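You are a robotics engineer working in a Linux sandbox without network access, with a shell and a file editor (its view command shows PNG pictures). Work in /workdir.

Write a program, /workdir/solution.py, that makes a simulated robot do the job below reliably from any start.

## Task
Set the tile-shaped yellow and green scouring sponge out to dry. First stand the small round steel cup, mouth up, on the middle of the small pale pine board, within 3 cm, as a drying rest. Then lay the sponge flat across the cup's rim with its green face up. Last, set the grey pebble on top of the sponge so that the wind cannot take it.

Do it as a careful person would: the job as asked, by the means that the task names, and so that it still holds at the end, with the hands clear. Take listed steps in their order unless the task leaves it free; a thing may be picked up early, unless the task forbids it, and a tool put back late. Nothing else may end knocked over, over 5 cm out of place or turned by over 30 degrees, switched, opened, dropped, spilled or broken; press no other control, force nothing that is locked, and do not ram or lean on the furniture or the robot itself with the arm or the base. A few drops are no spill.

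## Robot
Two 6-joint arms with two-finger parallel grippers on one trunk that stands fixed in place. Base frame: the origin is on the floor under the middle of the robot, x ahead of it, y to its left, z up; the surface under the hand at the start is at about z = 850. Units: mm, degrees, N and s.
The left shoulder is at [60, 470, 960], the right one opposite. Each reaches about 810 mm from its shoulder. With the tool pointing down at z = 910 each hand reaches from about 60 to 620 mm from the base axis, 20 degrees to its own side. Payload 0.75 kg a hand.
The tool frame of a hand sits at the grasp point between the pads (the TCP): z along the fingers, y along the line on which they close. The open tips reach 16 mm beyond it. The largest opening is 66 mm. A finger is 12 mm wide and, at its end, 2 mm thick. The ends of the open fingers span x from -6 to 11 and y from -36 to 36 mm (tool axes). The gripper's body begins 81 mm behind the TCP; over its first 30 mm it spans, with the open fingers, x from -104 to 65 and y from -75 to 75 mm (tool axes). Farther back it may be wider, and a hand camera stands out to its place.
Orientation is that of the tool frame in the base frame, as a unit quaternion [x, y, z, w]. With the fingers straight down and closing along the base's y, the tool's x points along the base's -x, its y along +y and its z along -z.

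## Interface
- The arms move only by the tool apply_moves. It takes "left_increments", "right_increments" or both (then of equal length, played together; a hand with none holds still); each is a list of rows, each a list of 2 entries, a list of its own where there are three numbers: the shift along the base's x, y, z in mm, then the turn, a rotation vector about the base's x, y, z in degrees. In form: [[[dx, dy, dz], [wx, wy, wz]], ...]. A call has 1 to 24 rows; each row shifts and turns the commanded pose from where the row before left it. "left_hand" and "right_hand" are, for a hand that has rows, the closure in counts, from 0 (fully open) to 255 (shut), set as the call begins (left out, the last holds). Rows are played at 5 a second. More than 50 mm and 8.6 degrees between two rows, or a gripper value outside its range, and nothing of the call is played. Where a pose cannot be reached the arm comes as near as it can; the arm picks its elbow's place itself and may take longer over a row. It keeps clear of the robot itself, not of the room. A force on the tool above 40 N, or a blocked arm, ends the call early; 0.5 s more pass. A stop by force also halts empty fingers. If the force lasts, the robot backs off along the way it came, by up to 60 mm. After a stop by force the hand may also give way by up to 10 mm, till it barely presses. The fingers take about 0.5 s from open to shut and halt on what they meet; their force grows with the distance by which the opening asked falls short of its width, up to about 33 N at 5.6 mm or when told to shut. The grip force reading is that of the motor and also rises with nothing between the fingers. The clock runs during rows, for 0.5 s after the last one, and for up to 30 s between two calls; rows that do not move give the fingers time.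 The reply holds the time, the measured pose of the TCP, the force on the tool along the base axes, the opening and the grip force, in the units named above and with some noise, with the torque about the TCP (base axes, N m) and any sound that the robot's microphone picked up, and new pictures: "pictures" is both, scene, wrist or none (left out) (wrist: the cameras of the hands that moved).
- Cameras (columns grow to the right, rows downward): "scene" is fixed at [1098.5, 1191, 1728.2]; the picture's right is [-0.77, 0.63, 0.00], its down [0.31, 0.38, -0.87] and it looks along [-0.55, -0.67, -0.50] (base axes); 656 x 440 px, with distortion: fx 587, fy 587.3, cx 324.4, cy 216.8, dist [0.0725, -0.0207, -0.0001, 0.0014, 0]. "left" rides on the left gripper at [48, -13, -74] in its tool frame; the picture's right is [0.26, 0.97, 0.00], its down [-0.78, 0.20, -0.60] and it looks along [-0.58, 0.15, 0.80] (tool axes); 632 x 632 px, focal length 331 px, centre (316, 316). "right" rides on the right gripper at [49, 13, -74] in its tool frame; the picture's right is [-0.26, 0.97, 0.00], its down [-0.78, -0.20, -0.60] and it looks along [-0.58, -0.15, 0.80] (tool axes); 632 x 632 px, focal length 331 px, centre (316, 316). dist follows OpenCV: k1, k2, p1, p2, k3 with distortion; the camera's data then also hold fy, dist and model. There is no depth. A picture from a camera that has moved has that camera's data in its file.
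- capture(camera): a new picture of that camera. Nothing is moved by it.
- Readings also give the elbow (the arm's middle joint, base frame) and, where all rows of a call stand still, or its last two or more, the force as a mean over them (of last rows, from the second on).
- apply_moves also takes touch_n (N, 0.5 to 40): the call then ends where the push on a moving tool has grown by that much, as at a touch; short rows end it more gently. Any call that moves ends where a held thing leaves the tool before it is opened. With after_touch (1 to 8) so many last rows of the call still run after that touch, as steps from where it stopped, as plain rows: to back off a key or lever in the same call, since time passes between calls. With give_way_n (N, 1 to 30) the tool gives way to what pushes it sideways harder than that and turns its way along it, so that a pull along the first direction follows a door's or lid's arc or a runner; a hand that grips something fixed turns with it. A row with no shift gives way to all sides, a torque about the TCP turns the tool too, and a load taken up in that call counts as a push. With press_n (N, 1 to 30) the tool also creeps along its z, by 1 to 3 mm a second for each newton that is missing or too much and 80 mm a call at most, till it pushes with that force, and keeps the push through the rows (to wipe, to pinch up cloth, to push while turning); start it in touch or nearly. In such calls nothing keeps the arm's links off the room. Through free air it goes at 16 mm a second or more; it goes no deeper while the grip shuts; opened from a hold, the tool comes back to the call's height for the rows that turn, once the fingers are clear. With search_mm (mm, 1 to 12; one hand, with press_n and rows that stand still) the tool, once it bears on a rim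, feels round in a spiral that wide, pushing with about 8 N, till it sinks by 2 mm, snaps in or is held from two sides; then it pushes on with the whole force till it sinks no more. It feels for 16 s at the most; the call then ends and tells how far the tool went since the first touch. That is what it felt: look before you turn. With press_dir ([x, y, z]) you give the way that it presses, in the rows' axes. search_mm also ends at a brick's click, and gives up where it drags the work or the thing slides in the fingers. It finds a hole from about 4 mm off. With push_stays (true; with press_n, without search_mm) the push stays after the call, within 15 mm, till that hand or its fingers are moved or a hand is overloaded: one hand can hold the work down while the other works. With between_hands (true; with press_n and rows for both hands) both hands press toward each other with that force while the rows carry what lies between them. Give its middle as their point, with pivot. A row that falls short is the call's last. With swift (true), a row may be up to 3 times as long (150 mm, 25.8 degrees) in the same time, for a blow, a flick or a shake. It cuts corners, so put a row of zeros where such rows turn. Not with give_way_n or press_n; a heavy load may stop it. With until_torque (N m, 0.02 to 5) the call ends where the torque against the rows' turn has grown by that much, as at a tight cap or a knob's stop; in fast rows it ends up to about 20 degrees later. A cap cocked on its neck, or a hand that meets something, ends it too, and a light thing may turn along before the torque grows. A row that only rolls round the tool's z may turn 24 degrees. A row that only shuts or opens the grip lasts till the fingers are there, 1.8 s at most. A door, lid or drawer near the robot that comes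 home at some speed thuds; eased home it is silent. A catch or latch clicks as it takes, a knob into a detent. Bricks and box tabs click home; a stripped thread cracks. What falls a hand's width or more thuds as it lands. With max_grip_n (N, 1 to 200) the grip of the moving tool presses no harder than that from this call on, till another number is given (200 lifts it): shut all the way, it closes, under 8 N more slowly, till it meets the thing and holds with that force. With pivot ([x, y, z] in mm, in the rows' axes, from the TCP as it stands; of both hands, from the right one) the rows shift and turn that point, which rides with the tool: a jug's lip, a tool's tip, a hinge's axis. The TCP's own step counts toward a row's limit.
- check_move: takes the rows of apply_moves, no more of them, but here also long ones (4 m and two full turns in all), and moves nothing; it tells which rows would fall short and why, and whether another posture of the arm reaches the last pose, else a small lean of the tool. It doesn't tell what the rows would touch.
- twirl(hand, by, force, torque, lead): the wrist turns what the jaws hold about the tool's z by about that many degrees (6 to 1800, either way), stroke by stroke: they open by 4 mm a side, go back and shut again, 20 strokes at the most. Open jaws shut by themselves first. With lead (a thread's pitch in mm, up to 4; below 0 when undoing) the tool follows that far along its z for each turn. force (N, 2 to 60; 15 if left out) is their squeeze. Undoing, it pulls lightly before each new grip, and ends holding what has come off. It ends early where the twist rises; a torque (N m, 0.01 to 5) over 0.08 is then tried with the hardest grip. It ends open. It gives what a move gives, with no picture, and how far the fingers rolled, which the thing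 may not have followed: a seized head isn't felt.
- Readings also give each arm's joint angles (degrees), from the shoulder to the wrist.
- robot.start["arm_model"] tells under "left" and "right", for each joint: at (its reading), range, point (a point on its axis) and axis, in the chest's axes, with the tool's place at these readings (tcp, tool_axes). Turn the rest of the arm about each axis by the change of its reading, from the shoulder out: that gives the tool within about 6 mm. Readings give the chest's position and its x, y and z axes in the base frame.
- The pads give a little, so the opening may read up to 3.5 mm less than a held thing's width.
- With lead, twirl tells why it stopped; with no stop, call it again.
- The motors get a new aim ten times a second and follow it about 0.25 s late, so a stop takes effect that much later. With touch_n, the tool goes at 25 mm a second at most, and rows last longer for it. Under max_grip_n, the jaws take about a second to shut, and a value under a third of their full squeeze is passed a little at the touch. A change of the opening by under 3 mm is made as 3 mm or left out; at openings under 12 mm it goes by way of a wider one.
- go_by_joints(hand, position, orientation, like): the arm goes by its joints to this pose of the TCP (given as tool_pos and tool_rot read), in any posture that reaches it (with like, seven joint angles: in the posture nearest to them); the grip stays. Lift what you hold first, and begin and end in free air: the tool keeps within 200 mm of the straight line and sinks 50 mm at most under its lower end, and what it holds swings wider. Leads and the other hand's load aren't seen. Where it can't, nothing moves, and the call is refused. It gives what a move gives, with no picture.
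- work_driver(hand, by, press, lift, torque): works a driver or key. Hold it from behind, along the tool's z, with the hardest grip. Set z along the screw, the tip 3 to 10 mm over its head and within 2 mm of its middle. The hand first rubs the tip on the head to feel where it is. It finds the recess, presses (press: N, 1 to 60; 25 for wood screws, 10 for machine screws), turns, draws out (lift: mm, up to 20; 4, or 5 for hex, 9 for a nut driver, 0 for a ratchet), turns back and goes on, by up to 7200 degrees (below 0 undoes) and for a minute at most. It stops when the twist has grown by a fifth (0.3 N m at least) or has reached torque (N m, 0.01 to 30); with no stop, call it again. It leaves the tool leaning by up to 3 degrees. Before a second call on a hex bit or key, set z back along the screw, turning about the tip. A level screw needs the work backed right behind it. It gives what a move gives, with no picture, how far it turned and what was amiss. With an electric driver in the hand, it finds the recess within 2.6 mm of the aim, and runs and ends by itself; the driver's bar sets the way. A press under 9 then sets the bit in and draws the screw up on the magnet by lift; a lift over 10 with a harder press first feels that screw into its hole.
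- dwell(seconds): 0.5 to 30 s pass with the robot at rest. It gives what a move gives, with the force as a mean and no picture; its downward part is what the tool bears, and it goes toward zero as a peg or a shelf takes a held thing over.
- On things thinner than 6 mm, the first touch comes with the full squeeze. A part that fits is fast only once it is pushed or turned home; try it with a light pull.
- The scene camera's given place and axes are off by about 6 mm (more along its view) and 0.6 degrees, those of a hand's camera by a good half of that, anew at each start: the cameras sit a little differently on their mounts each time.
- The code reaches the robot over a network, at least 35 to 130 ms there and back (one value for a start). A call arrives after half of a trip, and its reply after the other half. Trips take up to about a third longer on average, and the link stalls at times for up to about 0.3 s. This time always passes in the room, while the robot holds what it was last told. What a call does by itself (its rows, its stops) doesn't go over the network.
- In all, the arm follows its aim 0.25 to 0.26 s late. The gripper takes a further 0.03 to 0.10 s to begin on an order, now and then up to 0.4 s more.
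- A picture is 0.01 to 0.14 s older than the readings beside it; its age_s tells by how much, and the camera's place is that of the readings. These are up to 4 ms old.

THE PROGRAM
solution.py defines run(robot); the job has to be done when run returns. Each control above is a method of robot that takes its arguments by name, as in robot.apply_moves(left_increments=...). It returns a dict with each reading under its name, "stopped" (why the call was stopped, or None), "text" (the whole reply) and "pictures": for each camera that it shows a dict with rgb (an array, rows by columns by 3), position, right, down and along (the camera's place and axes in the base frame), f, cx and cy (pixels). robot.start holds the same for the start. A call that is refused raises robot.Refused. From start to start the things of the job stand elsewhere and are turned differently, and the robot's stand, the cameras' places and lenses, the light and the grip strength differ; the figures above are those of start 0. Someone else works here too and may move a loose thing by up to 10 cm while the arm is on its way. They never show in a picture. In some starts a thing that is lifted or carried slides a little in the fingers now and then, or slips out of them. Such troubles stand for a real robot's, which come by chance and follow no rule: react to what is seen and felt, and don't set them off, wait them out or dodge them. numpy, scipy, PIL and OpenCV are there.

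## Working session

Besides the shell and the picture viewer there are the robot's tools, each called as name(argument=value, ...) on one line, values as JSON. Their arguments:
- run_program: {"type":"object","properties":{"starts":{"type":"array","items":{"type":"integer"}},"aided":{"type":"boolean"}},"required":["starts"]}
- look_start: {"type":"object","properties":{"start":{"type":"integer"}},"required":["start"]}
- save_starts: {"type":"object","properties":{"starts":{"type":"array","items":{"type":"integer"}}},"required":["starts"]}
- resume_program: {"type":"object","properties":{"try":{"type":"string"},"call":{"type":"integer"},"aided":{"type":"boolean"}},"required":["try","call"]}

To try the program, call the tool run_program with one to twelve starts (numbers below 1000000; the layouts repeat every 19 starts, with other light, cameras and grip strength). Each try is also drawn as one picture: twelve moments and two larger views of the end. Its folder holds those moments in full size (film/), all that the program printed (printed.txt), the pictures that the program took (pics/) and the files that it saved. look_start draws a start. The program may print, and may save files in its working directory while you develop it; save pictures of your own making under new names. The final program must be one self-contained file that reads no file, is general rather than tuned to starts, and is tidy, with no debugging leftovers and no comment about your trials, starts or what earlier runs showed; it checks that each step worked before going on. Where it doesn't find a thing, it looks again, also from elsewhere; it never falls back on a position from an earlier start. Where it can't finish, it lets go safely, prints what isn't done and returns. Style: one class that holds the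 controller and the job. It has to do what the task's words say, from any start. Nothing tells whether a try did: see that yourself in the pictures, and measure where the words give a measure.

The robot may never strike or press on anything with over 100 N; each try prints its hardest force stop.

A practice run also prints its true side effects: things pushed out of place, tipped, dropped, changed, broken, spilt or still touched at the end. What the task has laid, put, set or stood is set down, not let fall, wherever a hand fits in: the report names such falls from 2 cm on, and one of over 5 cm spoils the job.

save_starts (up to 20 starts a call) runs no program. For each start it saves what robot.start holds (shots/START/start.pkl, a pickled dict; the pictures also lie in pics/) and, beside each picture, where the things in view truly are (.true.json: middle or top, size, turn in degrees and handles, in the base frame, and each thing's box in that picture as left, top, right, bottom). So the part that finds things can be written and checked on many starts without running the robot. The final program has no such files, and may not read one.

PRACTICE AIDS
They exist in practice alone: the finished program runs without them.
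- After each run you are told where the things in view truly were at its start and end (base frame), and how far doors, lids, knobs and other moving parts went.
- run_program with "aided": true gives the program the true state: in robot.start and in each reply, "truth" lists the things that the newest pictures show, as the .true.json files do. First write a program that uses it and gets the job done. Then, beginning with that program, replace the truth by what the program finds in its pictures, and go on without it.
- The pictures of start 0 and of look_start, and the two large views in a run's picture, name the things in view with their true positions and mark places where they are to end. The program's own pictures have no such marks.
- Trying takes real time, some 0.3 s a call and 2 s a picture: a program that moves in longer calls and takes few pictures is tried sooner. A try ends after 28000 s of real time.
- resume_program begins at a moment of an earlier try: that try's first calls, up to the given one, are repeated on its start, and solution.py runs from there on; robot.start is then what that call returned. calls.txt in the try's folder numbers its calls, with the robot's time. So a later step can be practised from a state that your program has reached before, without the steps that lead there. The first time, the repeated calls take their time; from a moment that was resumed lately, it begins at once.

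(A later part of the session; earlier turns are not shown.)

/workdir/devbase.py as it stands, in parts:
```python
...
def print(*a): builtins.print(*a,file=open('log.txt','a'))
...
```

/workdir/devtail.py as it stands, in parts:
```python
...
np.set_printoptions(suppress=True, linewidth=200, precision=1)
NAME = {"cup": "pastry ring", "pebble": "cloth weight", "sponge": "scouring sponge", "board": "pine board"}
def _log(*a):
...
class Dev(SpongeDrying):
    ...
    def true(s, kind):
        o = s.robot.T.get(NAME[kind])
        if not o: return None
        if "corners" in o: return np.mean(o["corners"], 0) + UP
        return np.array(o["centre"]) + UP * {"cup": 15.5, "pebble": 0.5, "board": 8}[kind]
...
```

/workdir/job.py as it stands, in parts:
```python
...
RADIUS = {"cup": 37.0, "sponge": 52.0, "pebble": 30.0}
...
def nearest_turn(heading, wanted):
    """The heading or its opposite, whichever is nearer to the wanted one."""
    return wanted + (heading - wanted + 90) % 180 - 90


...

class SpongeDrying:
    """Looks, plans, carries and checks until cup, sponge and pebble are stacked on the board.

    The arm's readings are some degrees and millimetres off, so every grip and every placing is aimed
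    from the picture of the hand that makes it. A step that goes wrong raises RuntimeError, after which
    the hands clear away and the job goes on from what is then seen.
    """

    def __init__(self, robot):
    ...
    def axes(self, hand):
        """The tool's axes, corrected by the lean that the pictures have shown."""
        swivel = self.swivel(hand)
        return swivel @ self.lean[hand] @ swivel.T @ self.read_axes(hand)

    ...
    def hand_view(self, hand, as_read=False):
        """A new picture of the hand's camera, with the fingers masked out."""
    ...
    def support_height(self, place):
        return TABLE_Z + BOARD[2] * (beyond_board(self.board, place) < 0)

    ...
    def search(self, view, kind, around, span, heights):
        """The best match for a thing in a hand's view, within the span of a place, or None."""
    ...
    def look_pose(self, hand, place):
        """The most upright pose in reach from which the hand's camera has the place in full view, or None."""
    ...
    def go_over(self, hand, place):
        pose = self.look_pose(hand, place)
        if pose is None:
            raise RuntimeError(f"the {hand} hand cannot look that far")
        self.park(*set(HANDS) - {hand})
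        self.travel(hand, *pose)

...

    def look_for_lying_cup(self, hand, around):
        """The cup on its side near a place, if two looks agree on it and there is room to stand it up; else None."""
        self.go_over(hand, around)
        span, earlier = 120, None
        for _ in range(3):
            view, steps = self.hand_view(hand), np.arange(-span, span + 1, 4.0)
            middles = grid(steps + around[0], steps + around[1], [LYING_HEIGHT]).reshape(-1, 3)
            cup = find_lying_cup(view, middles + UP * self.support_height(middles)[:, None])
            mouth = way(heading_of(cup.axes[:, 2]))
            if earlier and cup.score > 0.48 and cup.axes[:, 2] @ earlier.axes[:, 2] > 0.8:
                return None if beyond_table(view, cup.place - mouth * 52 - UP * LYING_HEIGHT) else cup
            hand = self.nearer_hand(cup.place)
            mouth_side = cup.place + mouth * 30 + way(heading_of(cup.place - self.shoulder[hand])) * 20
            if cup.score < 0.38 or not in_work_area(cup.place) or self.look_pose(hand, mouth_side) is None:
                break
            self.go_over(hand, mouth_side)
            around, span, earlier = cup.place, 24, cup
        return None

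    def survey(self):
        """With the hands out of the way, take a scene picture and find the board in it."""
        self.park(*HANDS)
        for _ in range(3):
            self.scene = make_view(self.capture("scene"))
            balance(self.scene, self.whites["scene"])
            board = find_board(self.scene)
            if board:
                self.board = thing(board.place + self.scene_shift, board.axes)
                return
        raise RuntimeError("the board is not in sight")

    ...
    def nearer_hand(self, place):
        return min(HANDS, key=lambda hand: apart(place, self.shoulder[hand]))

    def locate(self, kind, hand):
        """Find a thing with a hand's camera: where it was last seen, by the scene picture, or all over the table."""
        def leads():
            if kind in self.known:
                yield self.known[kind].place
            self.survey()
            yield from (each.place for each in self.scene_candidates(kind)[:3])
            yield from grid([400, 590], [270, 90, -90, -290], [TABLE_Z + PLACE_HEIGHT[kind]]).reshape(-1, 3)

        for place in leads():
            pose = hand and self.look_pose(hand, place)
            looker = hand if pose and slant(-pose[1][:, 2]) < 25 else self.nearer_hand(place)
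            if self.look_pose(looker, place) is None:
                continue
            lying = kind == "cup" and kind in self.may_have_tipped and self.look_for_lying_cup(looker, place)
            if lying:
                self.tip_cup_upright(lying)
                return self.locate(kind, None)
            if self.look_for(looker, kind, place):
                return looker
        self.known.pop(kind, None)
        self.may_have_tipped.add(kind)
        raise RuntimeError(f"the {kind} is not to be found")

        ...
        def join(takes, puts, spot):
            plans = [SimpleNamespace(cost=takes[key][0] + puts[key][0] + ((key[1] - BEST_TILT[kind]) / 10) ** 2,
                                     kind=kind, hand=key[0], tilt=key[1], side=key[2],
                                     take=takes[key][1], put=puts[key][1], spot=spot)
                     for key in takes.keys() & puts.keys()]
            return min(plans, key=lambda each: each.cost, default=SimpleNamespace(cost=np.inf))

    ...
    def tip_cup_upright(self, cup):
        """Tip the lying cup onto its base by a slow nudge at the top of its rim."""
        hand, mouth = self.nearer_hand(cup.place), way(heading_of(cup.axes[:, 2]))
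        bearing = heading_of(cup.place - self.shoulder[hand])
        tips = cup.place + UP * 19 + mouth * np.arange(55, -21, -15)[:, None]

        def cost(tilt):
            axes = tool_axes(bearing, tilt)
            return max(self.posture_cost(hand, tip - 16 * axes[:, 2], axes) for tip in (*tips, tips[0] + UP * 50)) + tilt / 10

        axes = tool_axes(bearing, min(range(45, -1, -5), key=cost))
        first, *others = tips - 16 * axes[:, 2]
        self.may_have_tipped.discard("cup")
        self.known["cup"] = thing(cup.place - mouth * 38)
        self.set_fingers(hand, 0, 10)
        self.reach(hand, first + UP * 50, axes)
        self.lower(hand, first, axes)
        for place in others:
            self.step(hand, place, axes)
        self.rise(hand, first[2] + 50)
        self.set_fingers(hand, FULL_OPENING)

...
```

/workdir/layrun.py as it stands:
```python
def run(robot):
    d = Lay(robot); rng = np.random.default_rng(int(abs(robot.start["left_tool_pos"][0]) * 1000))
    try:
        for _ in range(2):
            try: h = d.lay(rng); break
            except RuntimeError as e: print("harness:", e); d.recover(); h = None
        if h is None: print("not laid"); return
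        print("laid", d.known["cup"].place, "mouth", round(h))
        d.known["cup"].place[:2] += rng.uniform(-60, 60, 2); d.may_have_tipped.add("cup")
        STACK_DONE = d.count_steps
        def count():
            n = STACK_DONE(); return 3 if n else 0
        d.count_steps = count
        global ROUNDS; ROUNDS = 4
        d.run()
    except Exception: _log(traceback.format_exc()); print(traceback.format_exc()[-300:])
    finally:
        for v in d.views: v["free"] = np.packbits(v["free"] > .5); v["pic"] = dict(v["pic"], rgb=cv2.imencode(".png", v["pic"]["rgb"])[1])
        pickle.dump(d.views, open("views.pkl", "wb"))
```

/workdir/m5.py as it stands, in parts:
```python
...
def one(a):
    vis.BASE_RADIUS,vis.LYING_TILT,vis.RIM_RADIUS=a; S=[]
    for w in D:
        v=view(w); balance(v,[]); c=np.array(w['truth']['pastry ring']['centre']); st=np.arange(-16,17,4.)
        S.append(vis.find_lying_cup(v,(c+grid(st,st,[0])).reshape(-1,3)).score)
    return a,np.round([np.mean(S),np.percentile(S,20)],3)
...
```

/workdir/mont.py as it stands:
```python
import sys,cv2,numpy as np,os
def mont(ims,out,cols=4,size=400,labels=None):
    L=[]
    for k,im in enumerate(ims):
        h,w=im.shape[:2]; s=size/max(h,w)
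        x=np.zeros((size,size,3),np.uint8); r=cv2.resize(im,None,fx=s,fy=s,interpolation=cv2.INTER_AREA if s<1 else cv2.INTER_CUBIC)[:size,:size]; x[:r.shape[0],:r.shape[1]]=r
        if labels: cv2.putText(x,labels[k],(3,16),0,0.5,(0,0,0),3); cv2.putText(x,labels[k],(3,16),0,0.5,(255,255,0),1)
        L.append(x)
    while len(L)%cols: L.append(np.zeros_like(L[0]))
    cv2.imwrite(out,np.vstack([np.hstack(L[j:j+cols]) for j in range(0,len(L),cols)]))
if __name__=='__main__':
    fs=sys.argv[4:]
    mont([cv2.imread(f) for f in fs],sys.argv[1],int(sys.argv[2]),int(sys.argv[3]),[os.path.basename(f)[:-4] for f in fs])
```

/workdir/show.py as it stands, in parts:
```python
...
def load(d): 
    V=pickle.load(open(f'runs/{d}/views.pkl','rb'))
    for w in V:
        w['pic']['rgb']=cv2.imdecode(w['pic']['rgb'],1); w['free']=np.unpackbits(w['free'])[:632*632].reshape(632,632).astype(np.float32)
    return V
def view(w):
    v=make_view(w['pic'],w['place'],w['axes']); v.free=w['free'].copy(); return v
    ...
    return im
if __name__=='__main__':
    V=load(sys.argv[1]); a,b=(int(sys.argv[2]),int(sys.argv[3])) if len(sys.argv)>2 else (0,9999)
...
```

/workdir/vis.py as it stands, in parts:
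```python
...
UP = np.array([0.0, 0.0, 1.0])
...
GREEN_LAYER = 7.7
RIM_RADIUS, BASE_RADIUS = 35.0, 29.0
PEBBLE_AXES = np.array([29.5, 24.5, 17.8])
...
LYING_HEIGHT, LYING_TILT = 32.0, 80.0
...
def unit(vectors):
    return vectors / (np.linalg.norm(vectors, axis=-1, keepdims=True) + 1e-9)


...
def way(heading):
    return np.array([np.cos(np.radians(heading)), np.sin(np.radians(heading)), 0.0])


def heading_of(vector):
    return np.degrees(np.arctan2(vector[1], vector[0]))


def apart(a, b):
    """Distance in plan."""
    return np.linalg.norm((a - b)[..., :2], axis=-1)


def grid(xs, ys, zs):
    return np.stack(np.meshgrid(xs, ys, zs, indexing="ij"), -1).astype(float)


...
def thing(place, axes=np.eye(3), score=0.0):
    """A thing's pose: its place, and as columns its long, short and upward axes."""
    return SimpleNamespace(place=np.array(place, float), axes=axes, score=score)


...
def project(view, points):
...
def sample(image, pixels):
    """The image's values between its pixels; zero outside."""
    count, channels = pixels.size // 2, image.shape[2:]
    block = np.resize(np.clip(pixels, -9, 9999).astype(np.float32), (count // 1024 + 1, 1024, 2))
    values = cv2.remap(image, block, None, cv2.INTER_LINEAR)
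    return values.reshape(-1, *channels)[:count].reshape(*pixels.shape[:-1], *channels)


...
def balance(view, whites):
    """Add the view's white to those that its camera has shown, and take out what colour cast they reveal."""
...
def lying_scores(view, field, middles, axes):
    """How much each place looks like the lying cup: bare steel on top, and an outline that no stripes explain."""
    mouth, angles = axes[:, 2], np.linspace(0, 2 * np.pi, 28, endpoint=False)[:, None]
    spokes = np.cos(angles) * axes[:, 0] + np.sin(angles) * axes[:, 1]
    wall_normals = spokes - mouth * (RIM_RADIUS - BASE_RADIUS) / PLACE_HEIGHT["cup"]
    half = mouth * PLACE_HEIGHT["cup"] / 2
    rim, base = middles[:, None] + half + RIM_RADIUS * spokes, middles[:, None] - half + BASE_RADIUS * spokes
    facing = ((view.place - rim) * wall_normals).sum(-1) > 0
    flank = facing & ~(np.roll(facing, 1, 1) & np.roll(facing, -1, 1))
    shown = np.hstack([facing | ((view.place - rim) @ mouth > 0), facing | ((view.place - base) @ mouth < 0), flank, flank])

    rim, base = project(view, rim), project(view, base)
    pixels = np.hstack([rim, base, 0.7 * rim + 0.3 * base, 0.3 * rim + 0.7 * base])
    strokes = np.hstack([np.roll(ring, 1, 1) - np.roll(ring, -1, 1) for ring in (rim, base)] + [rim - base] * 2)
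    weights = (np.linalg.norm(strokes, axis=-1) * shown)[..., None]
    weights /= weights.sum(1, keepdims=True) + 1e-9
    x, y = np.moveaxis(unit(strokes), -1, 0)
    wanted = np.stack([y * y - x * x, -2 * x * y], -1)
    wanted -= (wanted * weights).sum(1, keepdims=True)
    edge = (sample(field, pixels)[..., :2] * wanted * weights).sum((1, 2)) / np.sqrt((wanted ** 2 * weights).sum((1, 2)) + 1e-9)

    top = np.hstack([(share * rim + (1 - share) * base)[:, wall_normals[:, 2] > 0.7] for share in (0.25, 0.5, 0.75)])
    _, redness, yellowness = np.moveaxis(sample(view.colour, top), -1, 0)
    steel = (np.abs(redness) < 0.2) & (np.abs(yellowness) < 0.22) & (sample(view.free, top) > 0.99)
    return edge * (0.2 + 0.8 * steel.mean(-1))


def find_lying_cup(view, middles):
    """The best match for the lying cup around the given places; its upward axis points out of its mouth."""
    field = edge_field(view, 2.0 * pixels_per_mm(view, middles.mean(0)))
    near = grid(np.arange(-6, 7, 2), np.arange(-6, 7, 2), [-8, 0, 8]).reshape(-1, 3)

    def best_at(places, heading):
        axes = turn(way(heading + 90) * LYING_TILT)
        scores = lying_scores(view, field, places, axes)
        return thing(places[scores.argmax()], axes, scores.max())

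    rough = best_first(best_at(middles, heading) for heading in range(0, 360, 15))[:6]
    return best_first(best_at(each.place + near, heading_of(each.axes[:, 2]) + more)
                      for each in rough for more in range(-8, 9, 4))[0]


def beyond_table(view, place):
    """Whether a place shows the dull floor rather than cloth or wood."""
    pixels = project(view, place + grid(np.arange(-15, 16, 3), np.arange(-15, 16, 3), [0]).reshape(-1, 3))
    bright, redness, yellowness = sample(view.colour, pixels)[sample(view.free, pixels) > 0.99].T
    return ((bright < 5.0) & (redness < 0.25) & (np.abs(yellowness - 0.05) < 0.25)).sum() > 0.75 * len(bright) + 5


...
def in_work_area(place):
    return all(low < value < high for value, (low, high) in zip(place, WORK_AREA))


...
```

```bash
cd /workdir && cat > n1.py <<'E'
from show import *
import glob,vis,m1
from multiprocessing import Pool
src=open('vis.py').read()+open('job.py').read()
G={}; exec(src.replace("35.0, 29.0","35.0, 27.0"),G)
def views():
    D=[]
    for f in sorted(glob.glob('runs/03[4567]_start*/views.pkl')):
        r=f.split('/')[1]
        for w in load(r):
            t=w['truth'].get('pastry ring')
            if not t or w['held'] or w['width']<60: continue
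            v=view(w); c=np.array(t['centre']); p=project(v,c)
            if not(60<p[0]<570 and 60<p[1]<400) or np.linalg.norm(c-v.place)>330 or np.linalg.norm(c-v.place)<150: continue
            w['run']=r; D.append(w)
    return D
D=views()
def one(i):
    w=D[i]; v=view(w); balance(v,[]); t=w['truth']['pastry ring']; c=np.array(t['centre']); st=np.arange(-24,25,4.)
    sup=850 if c[2]-(15 if t['tilt']<20 else 32)<858 else 865
    f=G['find_lying_cup'](v,(np.r_[c[:2],sup+32]+grid(st,st,[0])).reshape(-1,3))
    s=G['SpongeDrying'].__new__(G['SpongeDrying']); s.known={}
    u=s.search(v,'cup',f.place,30,sup+31+np.arange(-12,13,12))
    return w['run'],w['n'],t['tilt'],round(float(f.score),2),u and (round(float(u.score),2),round(float(G['slant'](u.axes[:,2]))))
if __name__=='__main__':
    print(len(D)); R=Pool(2).map(one,range(len(D))); pickle.dump(R,open('n1.pkl','wb'))
    L=[r for r in R if r[2]>50]; U=[r for r in R if r[2]<20]
    print('lying',len(L),np.percentile([r[3] for r in L],[5,20,50,80]),'upright hits',[r for r in L if r[4]])
    print('upright',len(U),np.percentile([r[3] for r in U],[5,20,50,80,95]),'missed',[r for r in U if not r[4]], np.percentile([r[4][0] for r in U if r[4]],[0,5,20,50]),np.percentile([r[4][1] for r in U if r[4]],[50,95,100]))
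E
time timeout 560 python n1.py
```

```text
199
lying 111 [0.05 0.42 0.55 0.65] upright hits [('035_start306', 64, 79, 0.63, (0.85, 6)), ('035_start312', 62, 79, 0.53, (0.76, 6)), ('037_start330', 106, 85, 0.56, (0.64, 4))]
upright 88 [0.3335 0.444  0.59   0.646  0.7   ] missed [('035_start313', 10, 0, 0.45, None), ('036_start141', 104, 0, 0.11, None), ('036_start141', 154, 0, 0.55, None), ('036_start2024', 103, 0, 0.27, None), ('036_start2024', 113, 0, 0.06, None)] [0.67  0.811 0.88  0.92 ] [ 4.   7.9 10. ]
real	0m37.052s
user	1m5.092s
sys	0m3.011s
```

```bash
cd /workdir && python - <<'E'
import glob,json,collections
c=collections.Counter()
for f in glob.glob('shots/*/pics/*scene*.true.json'):
    j=json.load(open(f)); 
    for o in (j if isinstance(j,list) else j.get('things',[])): c[o['name']]+=1
print(c)
E
cat > n2.py <<'E'
from n1 import *
def mk(br,yl):
    g={}; exec(src.replace("35.0, 29.0",f"35.0, {br}").replace("(np.abs(yellowness) < 0.22)",f"(-0.22 < yellowness) & (yellowness < {yl})"),g); return g
L=[w for w in D if w['truth']['pastry ring']['tilt']>50]
def sc(a):
    g=mk(*a); S=[];N=[]
    for i,w in enumerate(L):
        if i%2 and not w['run'].endswith('325'): continue
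        v=view(w); balance(v,[]); c=np.array(w['truth']['pastry ring']['centre']); st=np.arange(-16,17,4.)
        S.append((w['run'][-3:],g['find_lying_cup'](v,(c+grid(st,st,[0])).reshape(-1,3)).score))
        if i%6==0:
            st=np.arange(-120,121,4.); P=(c+grid(st,st,[0])).reshape(-1,3); P=P[apart(P,c)>60]
            for k in ('cloth weight','scouring sponge'):
                o=w['truth'].get(k)
                if o and 'centre' in o: P=P[apart(P,np.array(o['centre']))>40]
            N.append(g['find_lying_cup'](v,P).score)
    s=[x for _,x in S]
    return a,np.round([np.mean(s),np.percentile(s,20)],3),np.round([x for r,x in S if r=='325'],2),np.round(np.percentile(N,[50,90,100]),2)
if __name__=='__main__':
    for r in Pool(2).map(sc,[(27,.22),(27,.3),(27,.38),(26,.3),(25,.3),(29,.22)]): print(r)
E
time timeout 570 python n2.py
```

```text
Counter({'pastry ring': 160, 'pine board': 160, 'scouring sponge': 160, 'cloth weight': 160})
((27, 0.22), array([0.456, 0.359]), array([0.41, 0.46, 0.46, 0.44, 0.01, 0.37, 0.05, 0.02, 0.52, 0.01, 0.37,
       0.04, 0.02, 0.49, 0.02, 0.36, 0.03, 0.01, 0.51, 0.02, 0.38, 0.05,
       0.01, 0.52]), array([0.38, 0.46, 0.54]))
((27, 0.3), array([0.462, 0.366]), array([0.47, 0.46, 0.51, 0.44, 0.01, 0.38, 0.05, 0.02, 0.53, 0.01, 0.38,
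       0.04, 0.02, 0.52, 0.02, 0.37, 0.04, 0.01, 0.52, 0.02, 0.39, 0.05,
       0.01, 0.52]), array([0.39, 0.5 , 0.61]))
((27, 0.38), array([0.464, 0.366]), array([0.48, 0.46, 0.51, 0.48, 0.01, 0.38, 0.05, 0.02, 0.54, 0.01, 0.38,
       0.04, 0.02, 0.52, 0.02, 0.37, 0.04, 0.01, 0.52, 0.02, 0.39, 0.06,
       0.01, 0.52]), array([0.44, 0.6 , 0.61]))
((26, 0.3), array([0.462, 0.368]), array([0.45, 0.47, 0.51, 0.48, 0.02, 0.39, 0.08, 0.02, 0.54, 0.01, 0.39,
       0.05, 0.01, 0.54, 0.02, 0.36, 0.05, 0.02, 0.52, 0.02, 0.4 , 0.05,
       0.01, 0.53]), array([0.38, 0.5 , 0.61]))
((25, 0.3), array([0.464, 0.38 ]), array([0.51, 0.47, 0.53, 0.5 , 0.02, 0.42, 0.09, 0.02, 0.55, 0.01, 0.41,
       0.05, 0.01, 0.54, 0.02, 0.37, 0.05, 0.01, 0.55, 0.02, 0.4 , 0.05,
       0.02, 0.56]), array([0.39, 0.51, 0.61]))
((29, 0.22), array([0.449, 0.329]), array([0.41, 0.4 , 0.43, 0.44, 0.01, 0.38, 0.06, 0.02, 0.5 , 0.01, 0.4 ,
       0.04, 0.02, 0.48, 0.02, 0.33, 0.03, 0.01, 0.49, 0.02, 0.37, 0.04,
       0.01, 0.52]), array([0.38, 0.45, 0.52]))
real	1m59.545s
user	3m29.892s
sys	0m18.598s
```

```bash
cd /workdir && python - <<'E'
v=open('vis.py').read(); j=open('job.py').read()
v=v.replace("35.0, 29.0","35.0, 27.0")
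v=v.replace("(np.abs(yellowness) < 0.22) &","(np.abs(yellowness - 0.03) < 0.25) &")
a=j.index("    def look_for_lying_cup"); b=j.index("    def survey")
j=j[:a]+'''    def look_for_lying_cup(self, hand, around):
        """The cup on its side near a place, if two looks agree on it and there is room to stand it up; else None."""
        self.go_over(hand, around)
        span, earlier = 120, []
        for _ in range(3):
            view, steps = self.hand_view(hand), np.arange(-span, span + 1, 4.0)
            middles = grid(steps + around[0], steps + around[1], [LYING_HEIGHT]).reshape(-1, 3)
            for kind in self.known.keys() - {"cup"}:
                middles = middles[apart(middles, self.known[kind].place) > RADIUS[kind] + 10]
            if not len(middles):
                break
            cup = find_lying_cup(view, middles + UP * self.support_height(middles)[:, None])
            mouth = way(heading_of(cup.axes[:, 2]))
            if any(cup.score + each.score > 0.92 and cup.axes[:, 2] @ each.axes[:, 2] > 0.8 for each in earlier):
                standing = self.search(view, "cup", cup.place, 30, cup.place[2] + np.array([-12, 0, 12]))
                return None if standing or beyond_table(view, cup.place - mouth * 52 - UP * LYING_HEIGHT) else cup
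            hand = self.nearer_hand(cup.place)
            mouth_side = cup.place + mouth * 30 + way(heading_of(cup.place - self.shoulder[hand])) * 20
            if cup.score < 0.38 or not in_work_area(cup.place) or self.look_pose(hand, mouth_side) is None:
                break
            self.go_over(hand, mouth_side)
            around, span, earlier = cup.place, 24, [*earlier, cup]
        return None

'''+j[b:]
j=j.replace('''                self.tip_cup_upright(lying)
                return self.locate(kind, None)
''','''                self.tip_cup_upright(lying)
                place, looker = self.known[kind].place, self.nearer_hand(lying.place)
''')
j=j.replace('''        self.may_have_tipped.discard("cup")
        self.known["cup"] = thing(cup.place - mouth * 38)''','''        self.known["cup"] = thing(cup.place - mouth * 38)''')
open('vis.py','w').write(v); open('job.py','w').write(j)
E
cat vis.py job.py devtail.py laytail.py layrun.py > solution.py && python -c "import ast;ast.parse(open('solution.py').read())"
```

```text
(no output)
```

run_program(starts=[325,330,320,322,323,326,340,341,342,343], aided=true)

```text
start 325: the program ran to its end; ended at 211 s after 145 calls; force stops 0; side effects: none; picture: runs/038_start325/film.png
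truly, at the start (base frame, mm): pastry ring middle [597.0, 109.0, 865.0], turned -150.0 degrees; pine board middle [448.0, -117.0, 857.0], turned -81.0 degrees; scouring sponge middle [340.0, -303.0, 865.0]; cloth weight middle [415.0, 239.0, 867.0], turned 23.0 degrees
truly, at the end (base frame, mm): pastry ring middle [449.0, -102.0, 880.0], turned 156.0 degrees; pine board middle [448.0, -117.0, 857.0], turned -81.0 degrees; scouring sponge middle [340.0, -303.0, 865.0]; cloth weight middle [415.0, 239.0, 867.0], turned 23.0 degrees
laid [505. 144. 881.] mouth -139
Done: the cup stands on the board, the sponge lies across it and the pebble on top.

start 330: the program ran to its end; ended at 217 s after 156 calls; force stops 0; side effects: none; picture: runs/038_start330/film.png
truly, at the start (base frame, mm): pastry ring middle [541.0, 185.0, 865.0], turned -172.0 degrees; pine board middle [447.0, -107.0, 857.0], turned 79.0 degrees; scouring sponge middle [375.0, -289.0, 865.0]; cloth weight middle [351.0, 132.0, 867.0], turned 75.0 degrees
truly, at the end (base frame, mm): pastry ring middle [447.0, -116.0, 880.0], turned -64.0 degrees; pine board middle [447.0, -107.0, 857.0], turned 79.0 degrees; scouring sponge middle [375.0, -289.0, 865.0]; cloth weight middle [351.0, 132.0, 867.0], turned 75.0 degrees
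harness: the cup slipped out of the fingers
laid [431. 140. 881.] mouth 61
Done: the cup stands on the board, the sponge lies across it and the pebble on top.

start 320: the program ran to its end; ended at 207 s after 140 calls; force stops 0; side effects: none; picture: runs/038_start320/film.png
truly, at the start (base frame, mm): pastry ring middle [617.0, 218.0, 865.0], turned 111.0 degrees; pine board middle [531.0, -28.0, 857.0], turned 50.0 degrees; scouring sponge middle [491.0, -253.0, 865.0]; cloth weight middle [327.0, 194.0, 867.0], turned -127.0 degrees
truly, at the end (base frame, mm): pastry ring middle [524.0, -15.0, 880.0], turned -109.0 degrees; pine board middle [531.0, -28.0, 857.0], turned 50.0 degrees; scouring sponge middle [491.0, -253.0, 865.0]; cloth weight middle [340.0, 206.0, 867.0], turned -121.0 degrees
laid [416. 184. 881.] mouth 42
Done: the cup stands on the board, the sponge lies across it and the pebble on top.

start 322: the program ran to its end; ended at 195 s after 128 calls; force stops 0; side effects: none; picture: runs/038_start322/film.png
truly, at the start (base frame, mm): pastry ring middle [655.0, 116.0, 865.0], turned 104.0 degrees; pine board middle [476.0, -87.0, 857.0], turned -67.0 degrees; scouring sponge middle [345.0, -328.0, 865.0]; cloth weight middle [327.0, 179.0, 867.0], turned 16.0 degrees
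truly, at the end (base frame, mm): pastry ring middle [472.0, -81.0, 880.0], turned 177.0 degrees; pine board middle [476.0, -87.0, 857.0], turned -67.0 degrees; scouring sponge middle [345.0, -328.0, 865.0]; cloth weight middle [327.0, 179.0, 867.0], turned 16.0 degrees
laid [513. 137. 881.] mouth 64
Done: the cup stands on the board, the sponge lies across it and the pebble on top.

start 323: the program ran to its end; ended at 196 s after 141 calls; force stops 0; side effects: none; picture: runs/038_start323/film.png
truly, at the start (base frame, mm): pastry ring middle [557.0, 279.0, 865.0], turned -51.0 degrees; pine board middle [541.0, 7.0, 857.0], turned -96.0 degrees; scouring sponge middle [528.0, -211.0, 865.0]; cloth weight middle [379.0, 233.0, 867.0], turned 81.0 degrees
truly, at the end (base frame, mm): pastry ring middle [531.0, 7.0, 880.0], turned 55.0 degrees; pine board middle [541.0, 7.0, 857.0], turned -96.0 degrees; scouring sponge middle [528.0, -211.0, 865.0]; cloth weight middle [379.0, 233.0, 867.0], turned 81.0 degrees
harness: the cup is no longer where it was
laid [465. 181. 881.] mouth 46
Done: the cup stands on the board, the sponge lies across it and the pebble on top.

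start 326: the program ran to its end; ended at 223 s after 147 calls; force stops 0; side effects: none; picture: runs/038_start326/film.png
truly, at the start (base frame, mm): pastry ring middle [487.0, 180.0, 865.0], turned -21.0 degrees; pine board middle [478.0, -82.0, 857.0], turned 25.0 degrees; scouring sponge middle [509.0, -337.0, 865.0]; cloth weight middle [381.0, 165.0, 867.0], turned 31.0 degrees
truly, at the end (base frame, mm): pastry ring middle [494.0, -87.0, 880.0], turned 63.0 degrees; pine board middle [478.0, -83.0, 857.0], turned 25.0 degrees; scouring sponge middle [509.0, -337.0, 865.0]; cloth weight middle [381.0, 165.0, 867.0], turned 31.0 degrees
harness: the cup is no longer where it was
laid [456. 147. 881.] mouth 64
Done: the cup stands on the board, the sponge lies across it and the pebble on top.

start 340: the program ran to its end; ended at 35 s after 25 calls; force stops 0; side effects: pastry ring is still touched; picture: runs/038_start340/film.png
truly, at the start (base frame, mm): pastry ring middle [571.0, 215.0, 865.0], turned -27.0 degrees; pine board middle [572.0, -41.0, 857.0], turned 116.0 degrees; scouring sponge middle [505.0, -241.0, 865.0]; cloth weight middle [434.0, 167.0, 867.0], turned -24.0 degrees
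truly, at the end (base frame, mm): pastry ring middle [567.0, 212.0, 866.0], turned -21.0 degrees; pine board middle [572.0, -41.0, 857.0], turned 116.0 degrees; scouring sponge middle [505.0, -241.0, 865.0]; cloth weight middle [434.0, 167.0, 867.0], turned -24.0 degrees; open sandwich middle [992.0, 167.0, 881.0]
pot, h = opts[rng.integers(len(opts))]
                   ~~~~~~~~~~~~^^^^^^^^^^^
  File "numpy/random/_generator.pyx", line 677, in numpy.random._generator.Generator.integers
  File "numpy/random/_bounded_integers.pyx", line 1334, in numpy.random._bounded_integers._rand_int64
ValueError: high <= 0

start 341: the program ran to its end; ended at 249 s after 183 calls; force stops 0; side effects: none; picture: runs/038_start341/film.png
truly, at the start (base frame, mm): pastry ring middle [655.0, 116.0, 865.0], turned 104.0 degrees; pine board middle [476.0, -87.0, 857.0], turned -67.0 degrees; scouring sponge middle [345.0, -328.0, 865.0]; cloth weight middle [327.0, 179.0, 867.0], turned 16.0 degrees
truly, at the end (base frame, mm): pastry ring middle [478.0, -87.0, 880.0], turned 86.0 degrees; pine board middle [476.0, -87.0, 857.0], turned -67.0 degrees; scouring sponge middle [345.0, -328.0, 865.0]; cloth weight middle [327.0, 179.0, 867.0], turned 16.0 degrees
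harness: the left hand does not get where it is sent
laid [455. 128. 881.] mouth 40
Done: the cup stands on the board, the sponge lies across it and the pebble on top.

start 342: the program ran to its end; ended at 623 s after 443 calls; force stops 0; side effects: pastry ring tipped; picture: runs/038_start342/film.png
truly, at the start (base frame, mm): pastry ring middle [557.0, 279.0, 865.0], turned -51.0 degrees; pine board middle [541.0, 7.0, 857.0], turned -96.0 degrees; scouring sponge middle [528.0, -211.0, 865.0]; cloth weight middle [379.0, 233.0, 867.0], turned 81.0 degrees
truly, at the end (base frame, mm): pastry ring middle [485.0, 148.0, 881.0], turned -30.0 degrees; pine board middle [541.0, 8.0, 857.0], turned -96.0 degrees; scouring sponge middle [528.0, -211.0, 865.0]; cloth weight middle [379.0, 233.0, 867.0], turned 81.0 degrees
laid [485. 148. 881.] mouth 64
Mishap: the cup is not to be found
Mishap: the cup is not to be found
Mishap: the cup is not to be found
Mishap: the cup is not to be found
Not done: the cup does not stand on the board's middle; the sponge does not lie across the cup; the pebble does not lie on the sponge

start 343: the program ran to its end; ended at 234 s after 161 calls; force stops 0; side effects: none; picture: runs/038_start343/film.png
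truly, at the start (base frame, mm): pastry ring middle [677.0, 215.0, 865.0], turned -144.0 degrees; pine board middle [553.0, -38.0, 857.0], turned 96.0 degrees; scouring sponge middle [408.0, -333.0, 865.0]; cloth weight middle [490.0, 232.0, 867.0], turned -108.0 degrees
truly, at the end (base frame, mm): pastry ring middle [550.0, -38.0, 880.0], turned -57.0 degrees; pine board middle [555.0, -42.0, 857.0], turned 97.0 degrees; scouring sponge middle [408.0, -333.0, 865.0]; cloth weight middle [490.0, 232.0, 867.0], turned -108.0 degrees
laid [419. 123. 881.] mouth 37
Mishap: the cup slipped out of the fingers
Done: the cup stands on the board, the sponge lies across it and the pebble on top.
```

```bash
cd /workdir && grep -E "lying|TIPPED|LAID|search cup [^N]" runs/038_start342/log.txt | cut -c1-150 | head -40; grep -c TIPPED runs/038_*/log.txt
```

```text
#8 search cup [555.4 274.8 878.2] sc 0.94 slant 6.6 yaw 0 -true [-1.6 -4.2 -2.3]
LAID 63.813451355313106 {'name': 'pastry ring', 'centre': [485.0, 148.0, 881.0], 'size': [72.0, 62.0, 31.0], 'yaw': -30.0, 'tilt': 85, 'foot_top_z': [
#60 lying [486. 145. 890.] sc 0.42 mouth 60 (array([ 1., -3.,  9.]), 85)
#63 lying [488. 143. 874.] sc 0.43 mouth -8 (array([ 3., -5., -7.]), 85)
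#66 lying [484. 147. 890.] sc 0.44 mouth 60 (array([-1., -1.,  9.]), 85)
   lying -> False
#74 lying [486. 145. 890.] sc 0.43 mouth 60 (array([ 1., -3.,  9.]), 85)
#77 lying [486. 143. 874.] sc 0.44 mouth -8 (array([ 1., -5., -7.]), 85)
#80 lying [478. 157. 874.] sc 0.44 mouth -11 (array([-7.,  9., -7.]), 85)
   lying -> False
#87 lying [468. 152. 890.] sc 0.46 mouth -135 (array([-17.,   4.,   9.]), 85)
#90 lying [488. 144. 874.] sc 0.69 mouth 56 (array([ 3., -4., -7.]), 85)
#92 lying [478. 158. 882.] sc 0.48 mouth -19 (array([-7., 10.,  1.]), 85)
   lying -> False
#100 lying [440. 160. 882.] sc 0.43 mouth 101 (array([-45.,  12.,   1.]), 85)
#103 lying [466. 140. 874.] sc 0.36 mouth 139 (array([-19.,  -8.,  -7.]), 85)
   lying -> False
#108 lying [426. -66. 874.] sc 0.32 mouth 71 (array([ -59., -214.,   -7.]), 85)
   lying -> False
#115 lying [ 332. -248.  874.] sc 0.39 mouth -83 (array([-153., -396.,   -7.]), 85)
#117 lying [ 316. -254.  890.] sc 0.41 mouth -82 (array([-169., -402.,    9.]), 85)
#119 lying [ 316. -254.  890.] sc 0.37 mouth -86 (array([-169., -402.,    9.]), 85)
   lying -> False
#125 lying [634. 254. 882.] sc 0.34 mouth -86 (array([149., 106.,   1.]), 85)
   lying -> False
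#129 lying [632. 108. 882.] sc 0.49 mouth -98 (array([147., -40.,   1.]), 85)
#132 lying [634. 110. 882.] sc 0.47 mouth -97 (array([149., -38.,   1.]), 85)
   lying -> True
#149 TIPPED {'name': 'pastry ring', 'centre': [485.0, 148.0, 881.0], 'size': [72.0, 62.0, 31.0], 'yaw': -30.0, 'tilt': 85, 'foot_top_z': [833.0, 929.0
#156 lying [ 582. -208.  874.] sc 0.33 mouth 75 (array([  97., -356.,   -7.]), 85)
   lying -> False
#159 lying [ 628. -306.  882.] sc 0.34 mouth 90 (array([ 143., -454.,    1.]), 85)
   lying -> False
#166 lying [486. 145. 890.] sc 0.40 mouth 60 (array([ 1., -3.,  9.]), 85)
#169 lying [488. 143. 874.] sc 0.43 mouth -7 (array([ 3., -5., -7.]), 85)
#172 lying [484. 147. 890.] sc 0.47 mouth 60 (array([-1., -1.,  9.]), 85)
   lying -> False
#180 lying [486. 145. 890.] sc 0.43 mouth 60 (array([ 1., -3.,  9.]), 85)
#183 lying [486. 143. 874.] sc 0.43 mouth -15 (array([ 1., -5., -7.]), 85)
#186 lying [492. 141. 874.] sc 0.43 mouth 52 (array([ 7., -7., -7.]), 85)
runs/038_start320/log.txt:1
runs/038_start322/log.txt:1
runs/038_start323/log.txt:1
runs/038_start325/log.txt:1
runs/038_start326/log.txt:1
runs/038_start330/log.txt:1
runs/038_start340/log.txt:0
runs/038_start341/log.txt:1
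runs/038_start342/log.txt:3
runs/038_start343/log.txt:1
```

```bash
cd /workdir && python show.py 038_start342 58 94 390
```

```text
(no output)
```

View /workdir/pics/a.png

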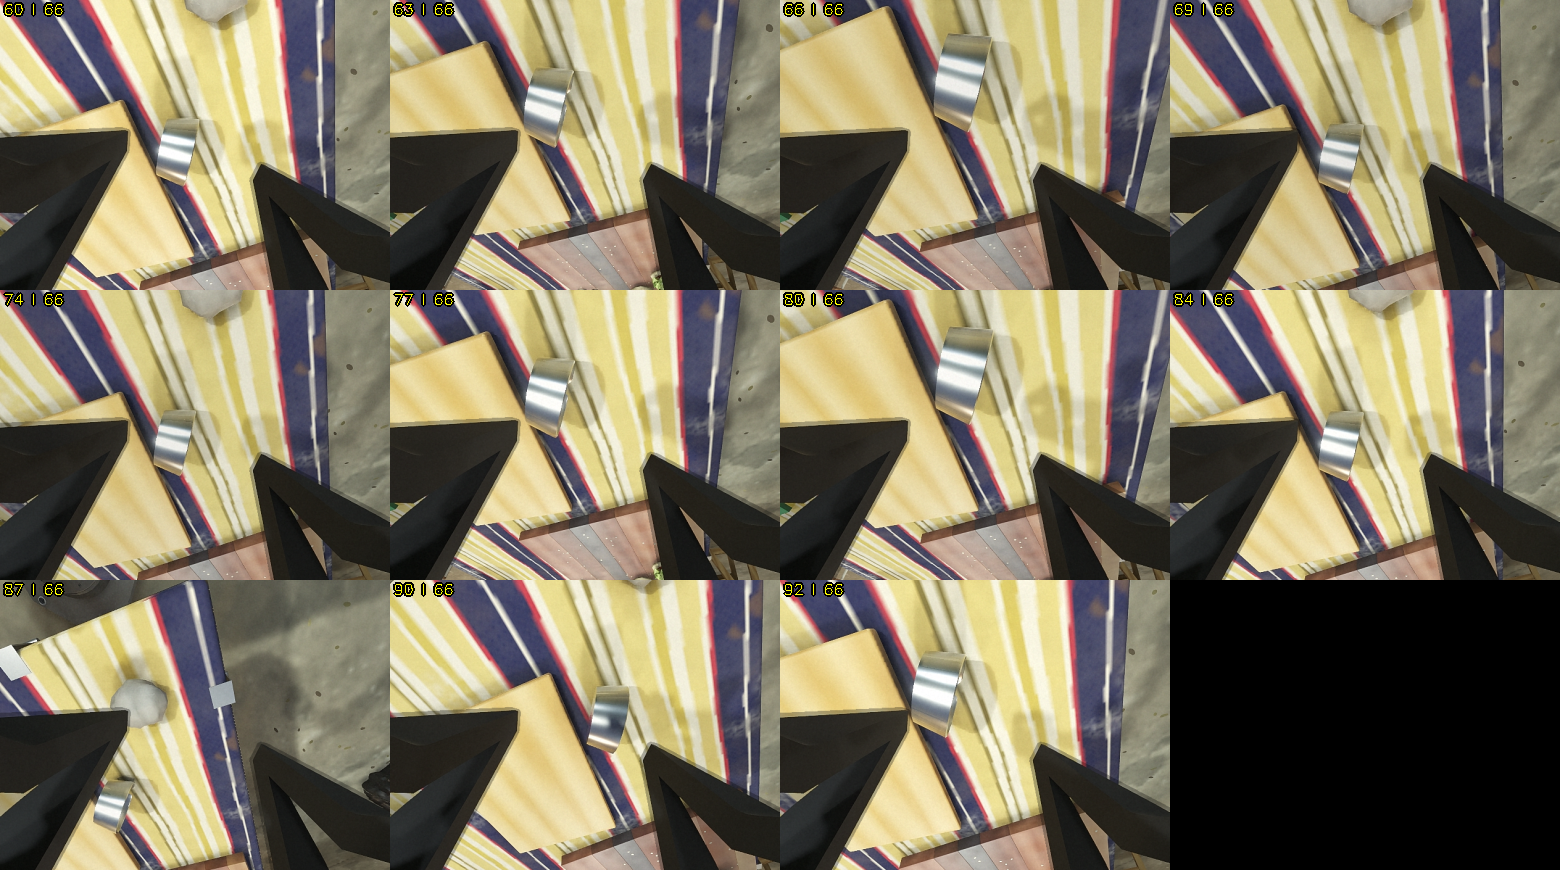

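```bash
cd /workdir && cat > n3.py <<'E'
from show import *
import glob,vis,re
from multiprocessing import Pool
def views():
    D=[]
    for f in sorted(glob.glob('runs/03[45678]_start*/views.pkl')):
        r=f.split('/')[1]; L=[l for l in open(f.replace('views.pkl','log.txt')) if l.startswith('LAID')]
        for w in load(r):
            t=w['truth'].get('pastry ring')
            if not t or w['held'] or w['width']<60 or t['tilt']<50 or not L: continue
            h=float(L[-1].split()[1]); w['h']=nearest(t['yaw']+90,h)
            v=view(w); c=np.array(t['centre']); p=project(v,c)
            ring=c+grid([-30,0,30],[-30,0,30],[0]).reshape(-1,3); w['fr']=sample(v.free,project(v,ring)).mean()
            if w['fr']<.7 or np.linalg.norm(c-v.place)>330: continue
            w['run']=r; D.append(w)
    return D
def nearest(a,b): return b+(a-b+90)%180-90
D=views()
def one(i):
    w=D[i]; v=view(w); balance(v,[]); t=w['truth']['pastry ring']; c=np.array(t['centre']); st=np.arange(-24,25,4.)
    f=find_lying_cup(v,(c+grid(st,st,[0])).reshape(-1,3)); m=way(w['h'])*np.sin(np.radians(80))+UP*np.cos(np.radians(80))
    return w['run'][-3:],w['n'],np.degrees(np.arcsin(unit(v.place-c)@m)),f.score,abs((heading_of(f.axes[:,2])-w['h']+180)%360-180),w['fr']
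if __name__=='__main__':
    R=Pool(2).map(one,range(len(D))); A=np.array([r[2:] for r in R])
    for lo,hi in ((-60,-20),(-20,-10),(-10,0),(0,10),(10,20),(20,30),(30,70)):
        k=A[(A[:,0]>=lo)&(A[:,0]<hi)]
        if len(k): print(lo,hi,len(k),'score',np.percentile(k[:,1],[10,50]).round(2),'right',(k[:,2]<20).mean().round(2),'opposite',(k[:,2]>160).mean().round(2))
    print([(r[1],round(r[2]),round(r[3],2),round(r[4])) for r in R if r[0]=='342'][:24])
E
time timeout 570 python n3.py
```

```text
-60 -20 9 score [0.46 0.52] right 0.56 opposite 0.0
-20 -10 4 score [0.51 0.54] right 0.75 opposite 0.0
-10 0 7 score [0.66 0.69] right 1.0 opposite 0.0
0 10 33 score [0.43 0.55] right 0.97 opposite 0.0
10 20 74 score [0.42 0.46] right 0.65 opposite 0.01
20 30 17 score [0.42 0.58] right 0.47 opposite 0.0
30 70 18 score [0.49 0.64] right 0.56 opposite 0.06
[(60, 10, np.float64(0.41), 4), (63, 15, np.float64(0.43), 176), (66, 11, np.float64(0.45), 71), (69, 10, np.float64(0.42), 0), (74, 10, np.float64(0.4), 4), (77, 15, np.float64(0.44), 68), (80, 11, np.float64(0.43), 71), (84, 11, np.float64(0.41), 8), (87, 17, np.float64(0.43), 8), (90, 1, np.float64(0.68), 4), (92, 15, np.float64(0.46), 67), (97, 17, np.float64(0.42), 8), (103, 10, np.float64(0.54), 4), (166, 10, np.float64(0.4), 4), (169, 15, np.float64(0.43), 68), (172, 12, np.float64(0.44), 0), (175, 11, np.float64(0.43), 7), (180, 10, np.float64(0.4), 71), (183, 15, np.float64(0.43), 68), (186, 10, np.float64(0.47), 75), (190, 10, np.float64(0.41), 8), (192, 16, np.float64(0.45), 8), (195, 15, np.float64(0.45), 68), (198, 10, np.float64(0.42), 71)]
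real	0m26.589s
user	0m43.816s
sys	0m1.097s
```

```bash
cd /workdir && cat > n4.py <<'E'
from n3 import *
if __name__=='__main__':
    R=Pool(2).map(one,range(len(D)))
    import itertools
    for k,g in itertools.groupby(zip(D,R),key=lambda x:x[0]['run']):
        g=list(g); w=g[0][0]; b=heading_of(np.array(w['truth']['pastry ring']['centre'])-[60,470,0])
        print(k,'mouth rel',round((w['h']-b+180)%360-180),' '.join(f"{r[2]:.0f}:{r[3]:.2f}"+('' if r[4]<20 else f'!{r[4]:.0f}') for _,r in g[:10]))
E
time timeout 570 python n4.py
```

```text
034_start301 mouth rel -92 16:0.56 64:0.64 26:0.55 10:0.58 17:0.57 28:0.42!141 62:0.74
034_start302 mouth rel 103 13:0.59 -20:0.44!74 18:0.61 25:0.36!130 9:0.68 7:0.72 -19:0.50!110
034_start303 mouth rel -109 19:0.58 46:0.64 12:0.60 21:0.59 24:0.61 16:0.59 45:0.60
035_start305 mouth rel 69 -1:0.73 -29:0.46 -12:0.62 12:0.53 -2:0.69 -6:0.69 -30:0.49
035_start306 mouth rel -97 17:0.58 39:0.63 35:0.69 13:0.59 31:0.42!167 23:0.59 39:0.52
035_start307 mouth rel 137 26:0.56!43 -24:0.52!50 29:0.56!43 35:0.42!103 19:0.69!43 -28:0.51!46
035_start308 mouth rel 115 15:0.62 -36:0.54 -5:0.74 34:0.63 23:0.65 -27:0.55
035_start310 mouth rel 91 6:0.51 -19:0.52 -5:0.72 22:0.61 -10:0.65 2:0.67 -12:0.56
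035_start311 mouth rel -97 16:0.68 65:0.65 6:0.69 6:0.74 18:0.68 15:0.67 64:0.64
035_start312 mouth rel -163 31:0.65!47 15:0.66!43 36:0.53!43 42:0.66!47 29:0.42!66 23:0.58!47 17:0.68!43
037_start320 mouth rel 95 10:0.58 13:0.52
037_start322 mouth rel 98 10:0.50 16:0.49
037_start323 mouth rel -69 1:0.54!22 9:0.55
037_start324 mouth rel -119 23:0.52 28:0.70
037_start325 mouth rel 116 -34:0.54!22 15:0.46!75 13:0.51 -34:0.54 9:0.53 9:0.52 9:0.52 8:0.52
037_start326 mouth rel 123 20:0.72!43 26:0.59!40
037_start330 mouth rel 127 15:0.54 32:0.58!82
037_start331 mouth rel 80 -5:0.66 13:0.49 13:0.49
037_start334 mouth rel 98 6:0.62 16:0.54
038_start320 mouth rel 91 9:0.64 12:0.54
038_start322 mouth rel 91 3:0.62 12:0.51
038_start323 mouth rel 136 24:0.58!44 24:0.54!44
038_start325 mouth rel -91 4:0.53 17:0.47 6:0.61
038_start326 mouth rel 157 41:0.67!43 31:0.68!43
038_start330 mouth rel 105 17:0.62 17:0.66
038_start341 mouth rel 79 5:0.70 11:0.56
038_start342 mouth rel 97 10:0.41 15:0.43!176 11:0.45!71 10:0.42 10:0.40 15:0.44!68 11:0.43!71 11:0.41 17:0.43 1:0.68
038_start343 mouth rel 90 4:0.60 11:0.53
real	0m30.629s
user	0m48.540s
sys	0m0.971s
```

```bash
cd /workdir && python - <<'E'
j=open('job.py').read()
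a=j.index("    def look_for_lying_cup"); b=j.index("    def survey")
j=j[:a]+'''    def look_for_lying_cup(self, hand, around):
        """The cup on its side near a place, if a second look bears it out and there is room to stand it up; else None."""
        target, span, earlier = around, 120, []
        for next_toward_mouth in (-30, 40, -30, 0):
            steps = np.arange(-span, span + 1, 4.0)
            middles = grid(steps + around[0], steps + around[1], [LYING_HEIGHT]).reshape(-1, 3)
            for kind in self.known.keys() - {"cup"}:
                middles = middles[apart(middles, self.known[kind].place) > RADIUS[kind] + 10]
            if not len(middles) or self.look_pose(hand, target) is None:
                break
            self.go_over(hand, target)
            view = self.hand_view(hand)
            cup = find_lying_cup(view, middles + UP * self.support_height(middles)[:, None])
            mouth = way(heading_of(cup.axes[:, 2]))
            backing = max([0.3] + [each.score for each in earlier if each.axes[:, 2] @ mouth > 0.8])
            if earlier and cup.score + backing > 0.92:
                standing = self.search(view, "cup", cup.place, 30, cup.place[2] + np.array([-12, 0, 12]))
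                return None if standing or beyond_table(view, cup.place - mouth * 52 - UP * LYING_HEIGHT) else cup
            if cup.score < 0.38 or not in_work_area(cup.place):
                break
            hand, around, span, earlier = self.nearer_hand(cup.place), cup.place, 24, [*earlier, cup]
            target = around + mouth * next_toward_mouth + way(heading_of(around - self.shoulder[hand])) * 20
        return None

'''+j[b:]
open('job.py','w').write(j)
E
cat vis.py job.py devtail.py laytail.py layrun.py > solution.py && python -c "import ast;ast.parse(open('solution.py').read())"
```

```text
(no output)
```

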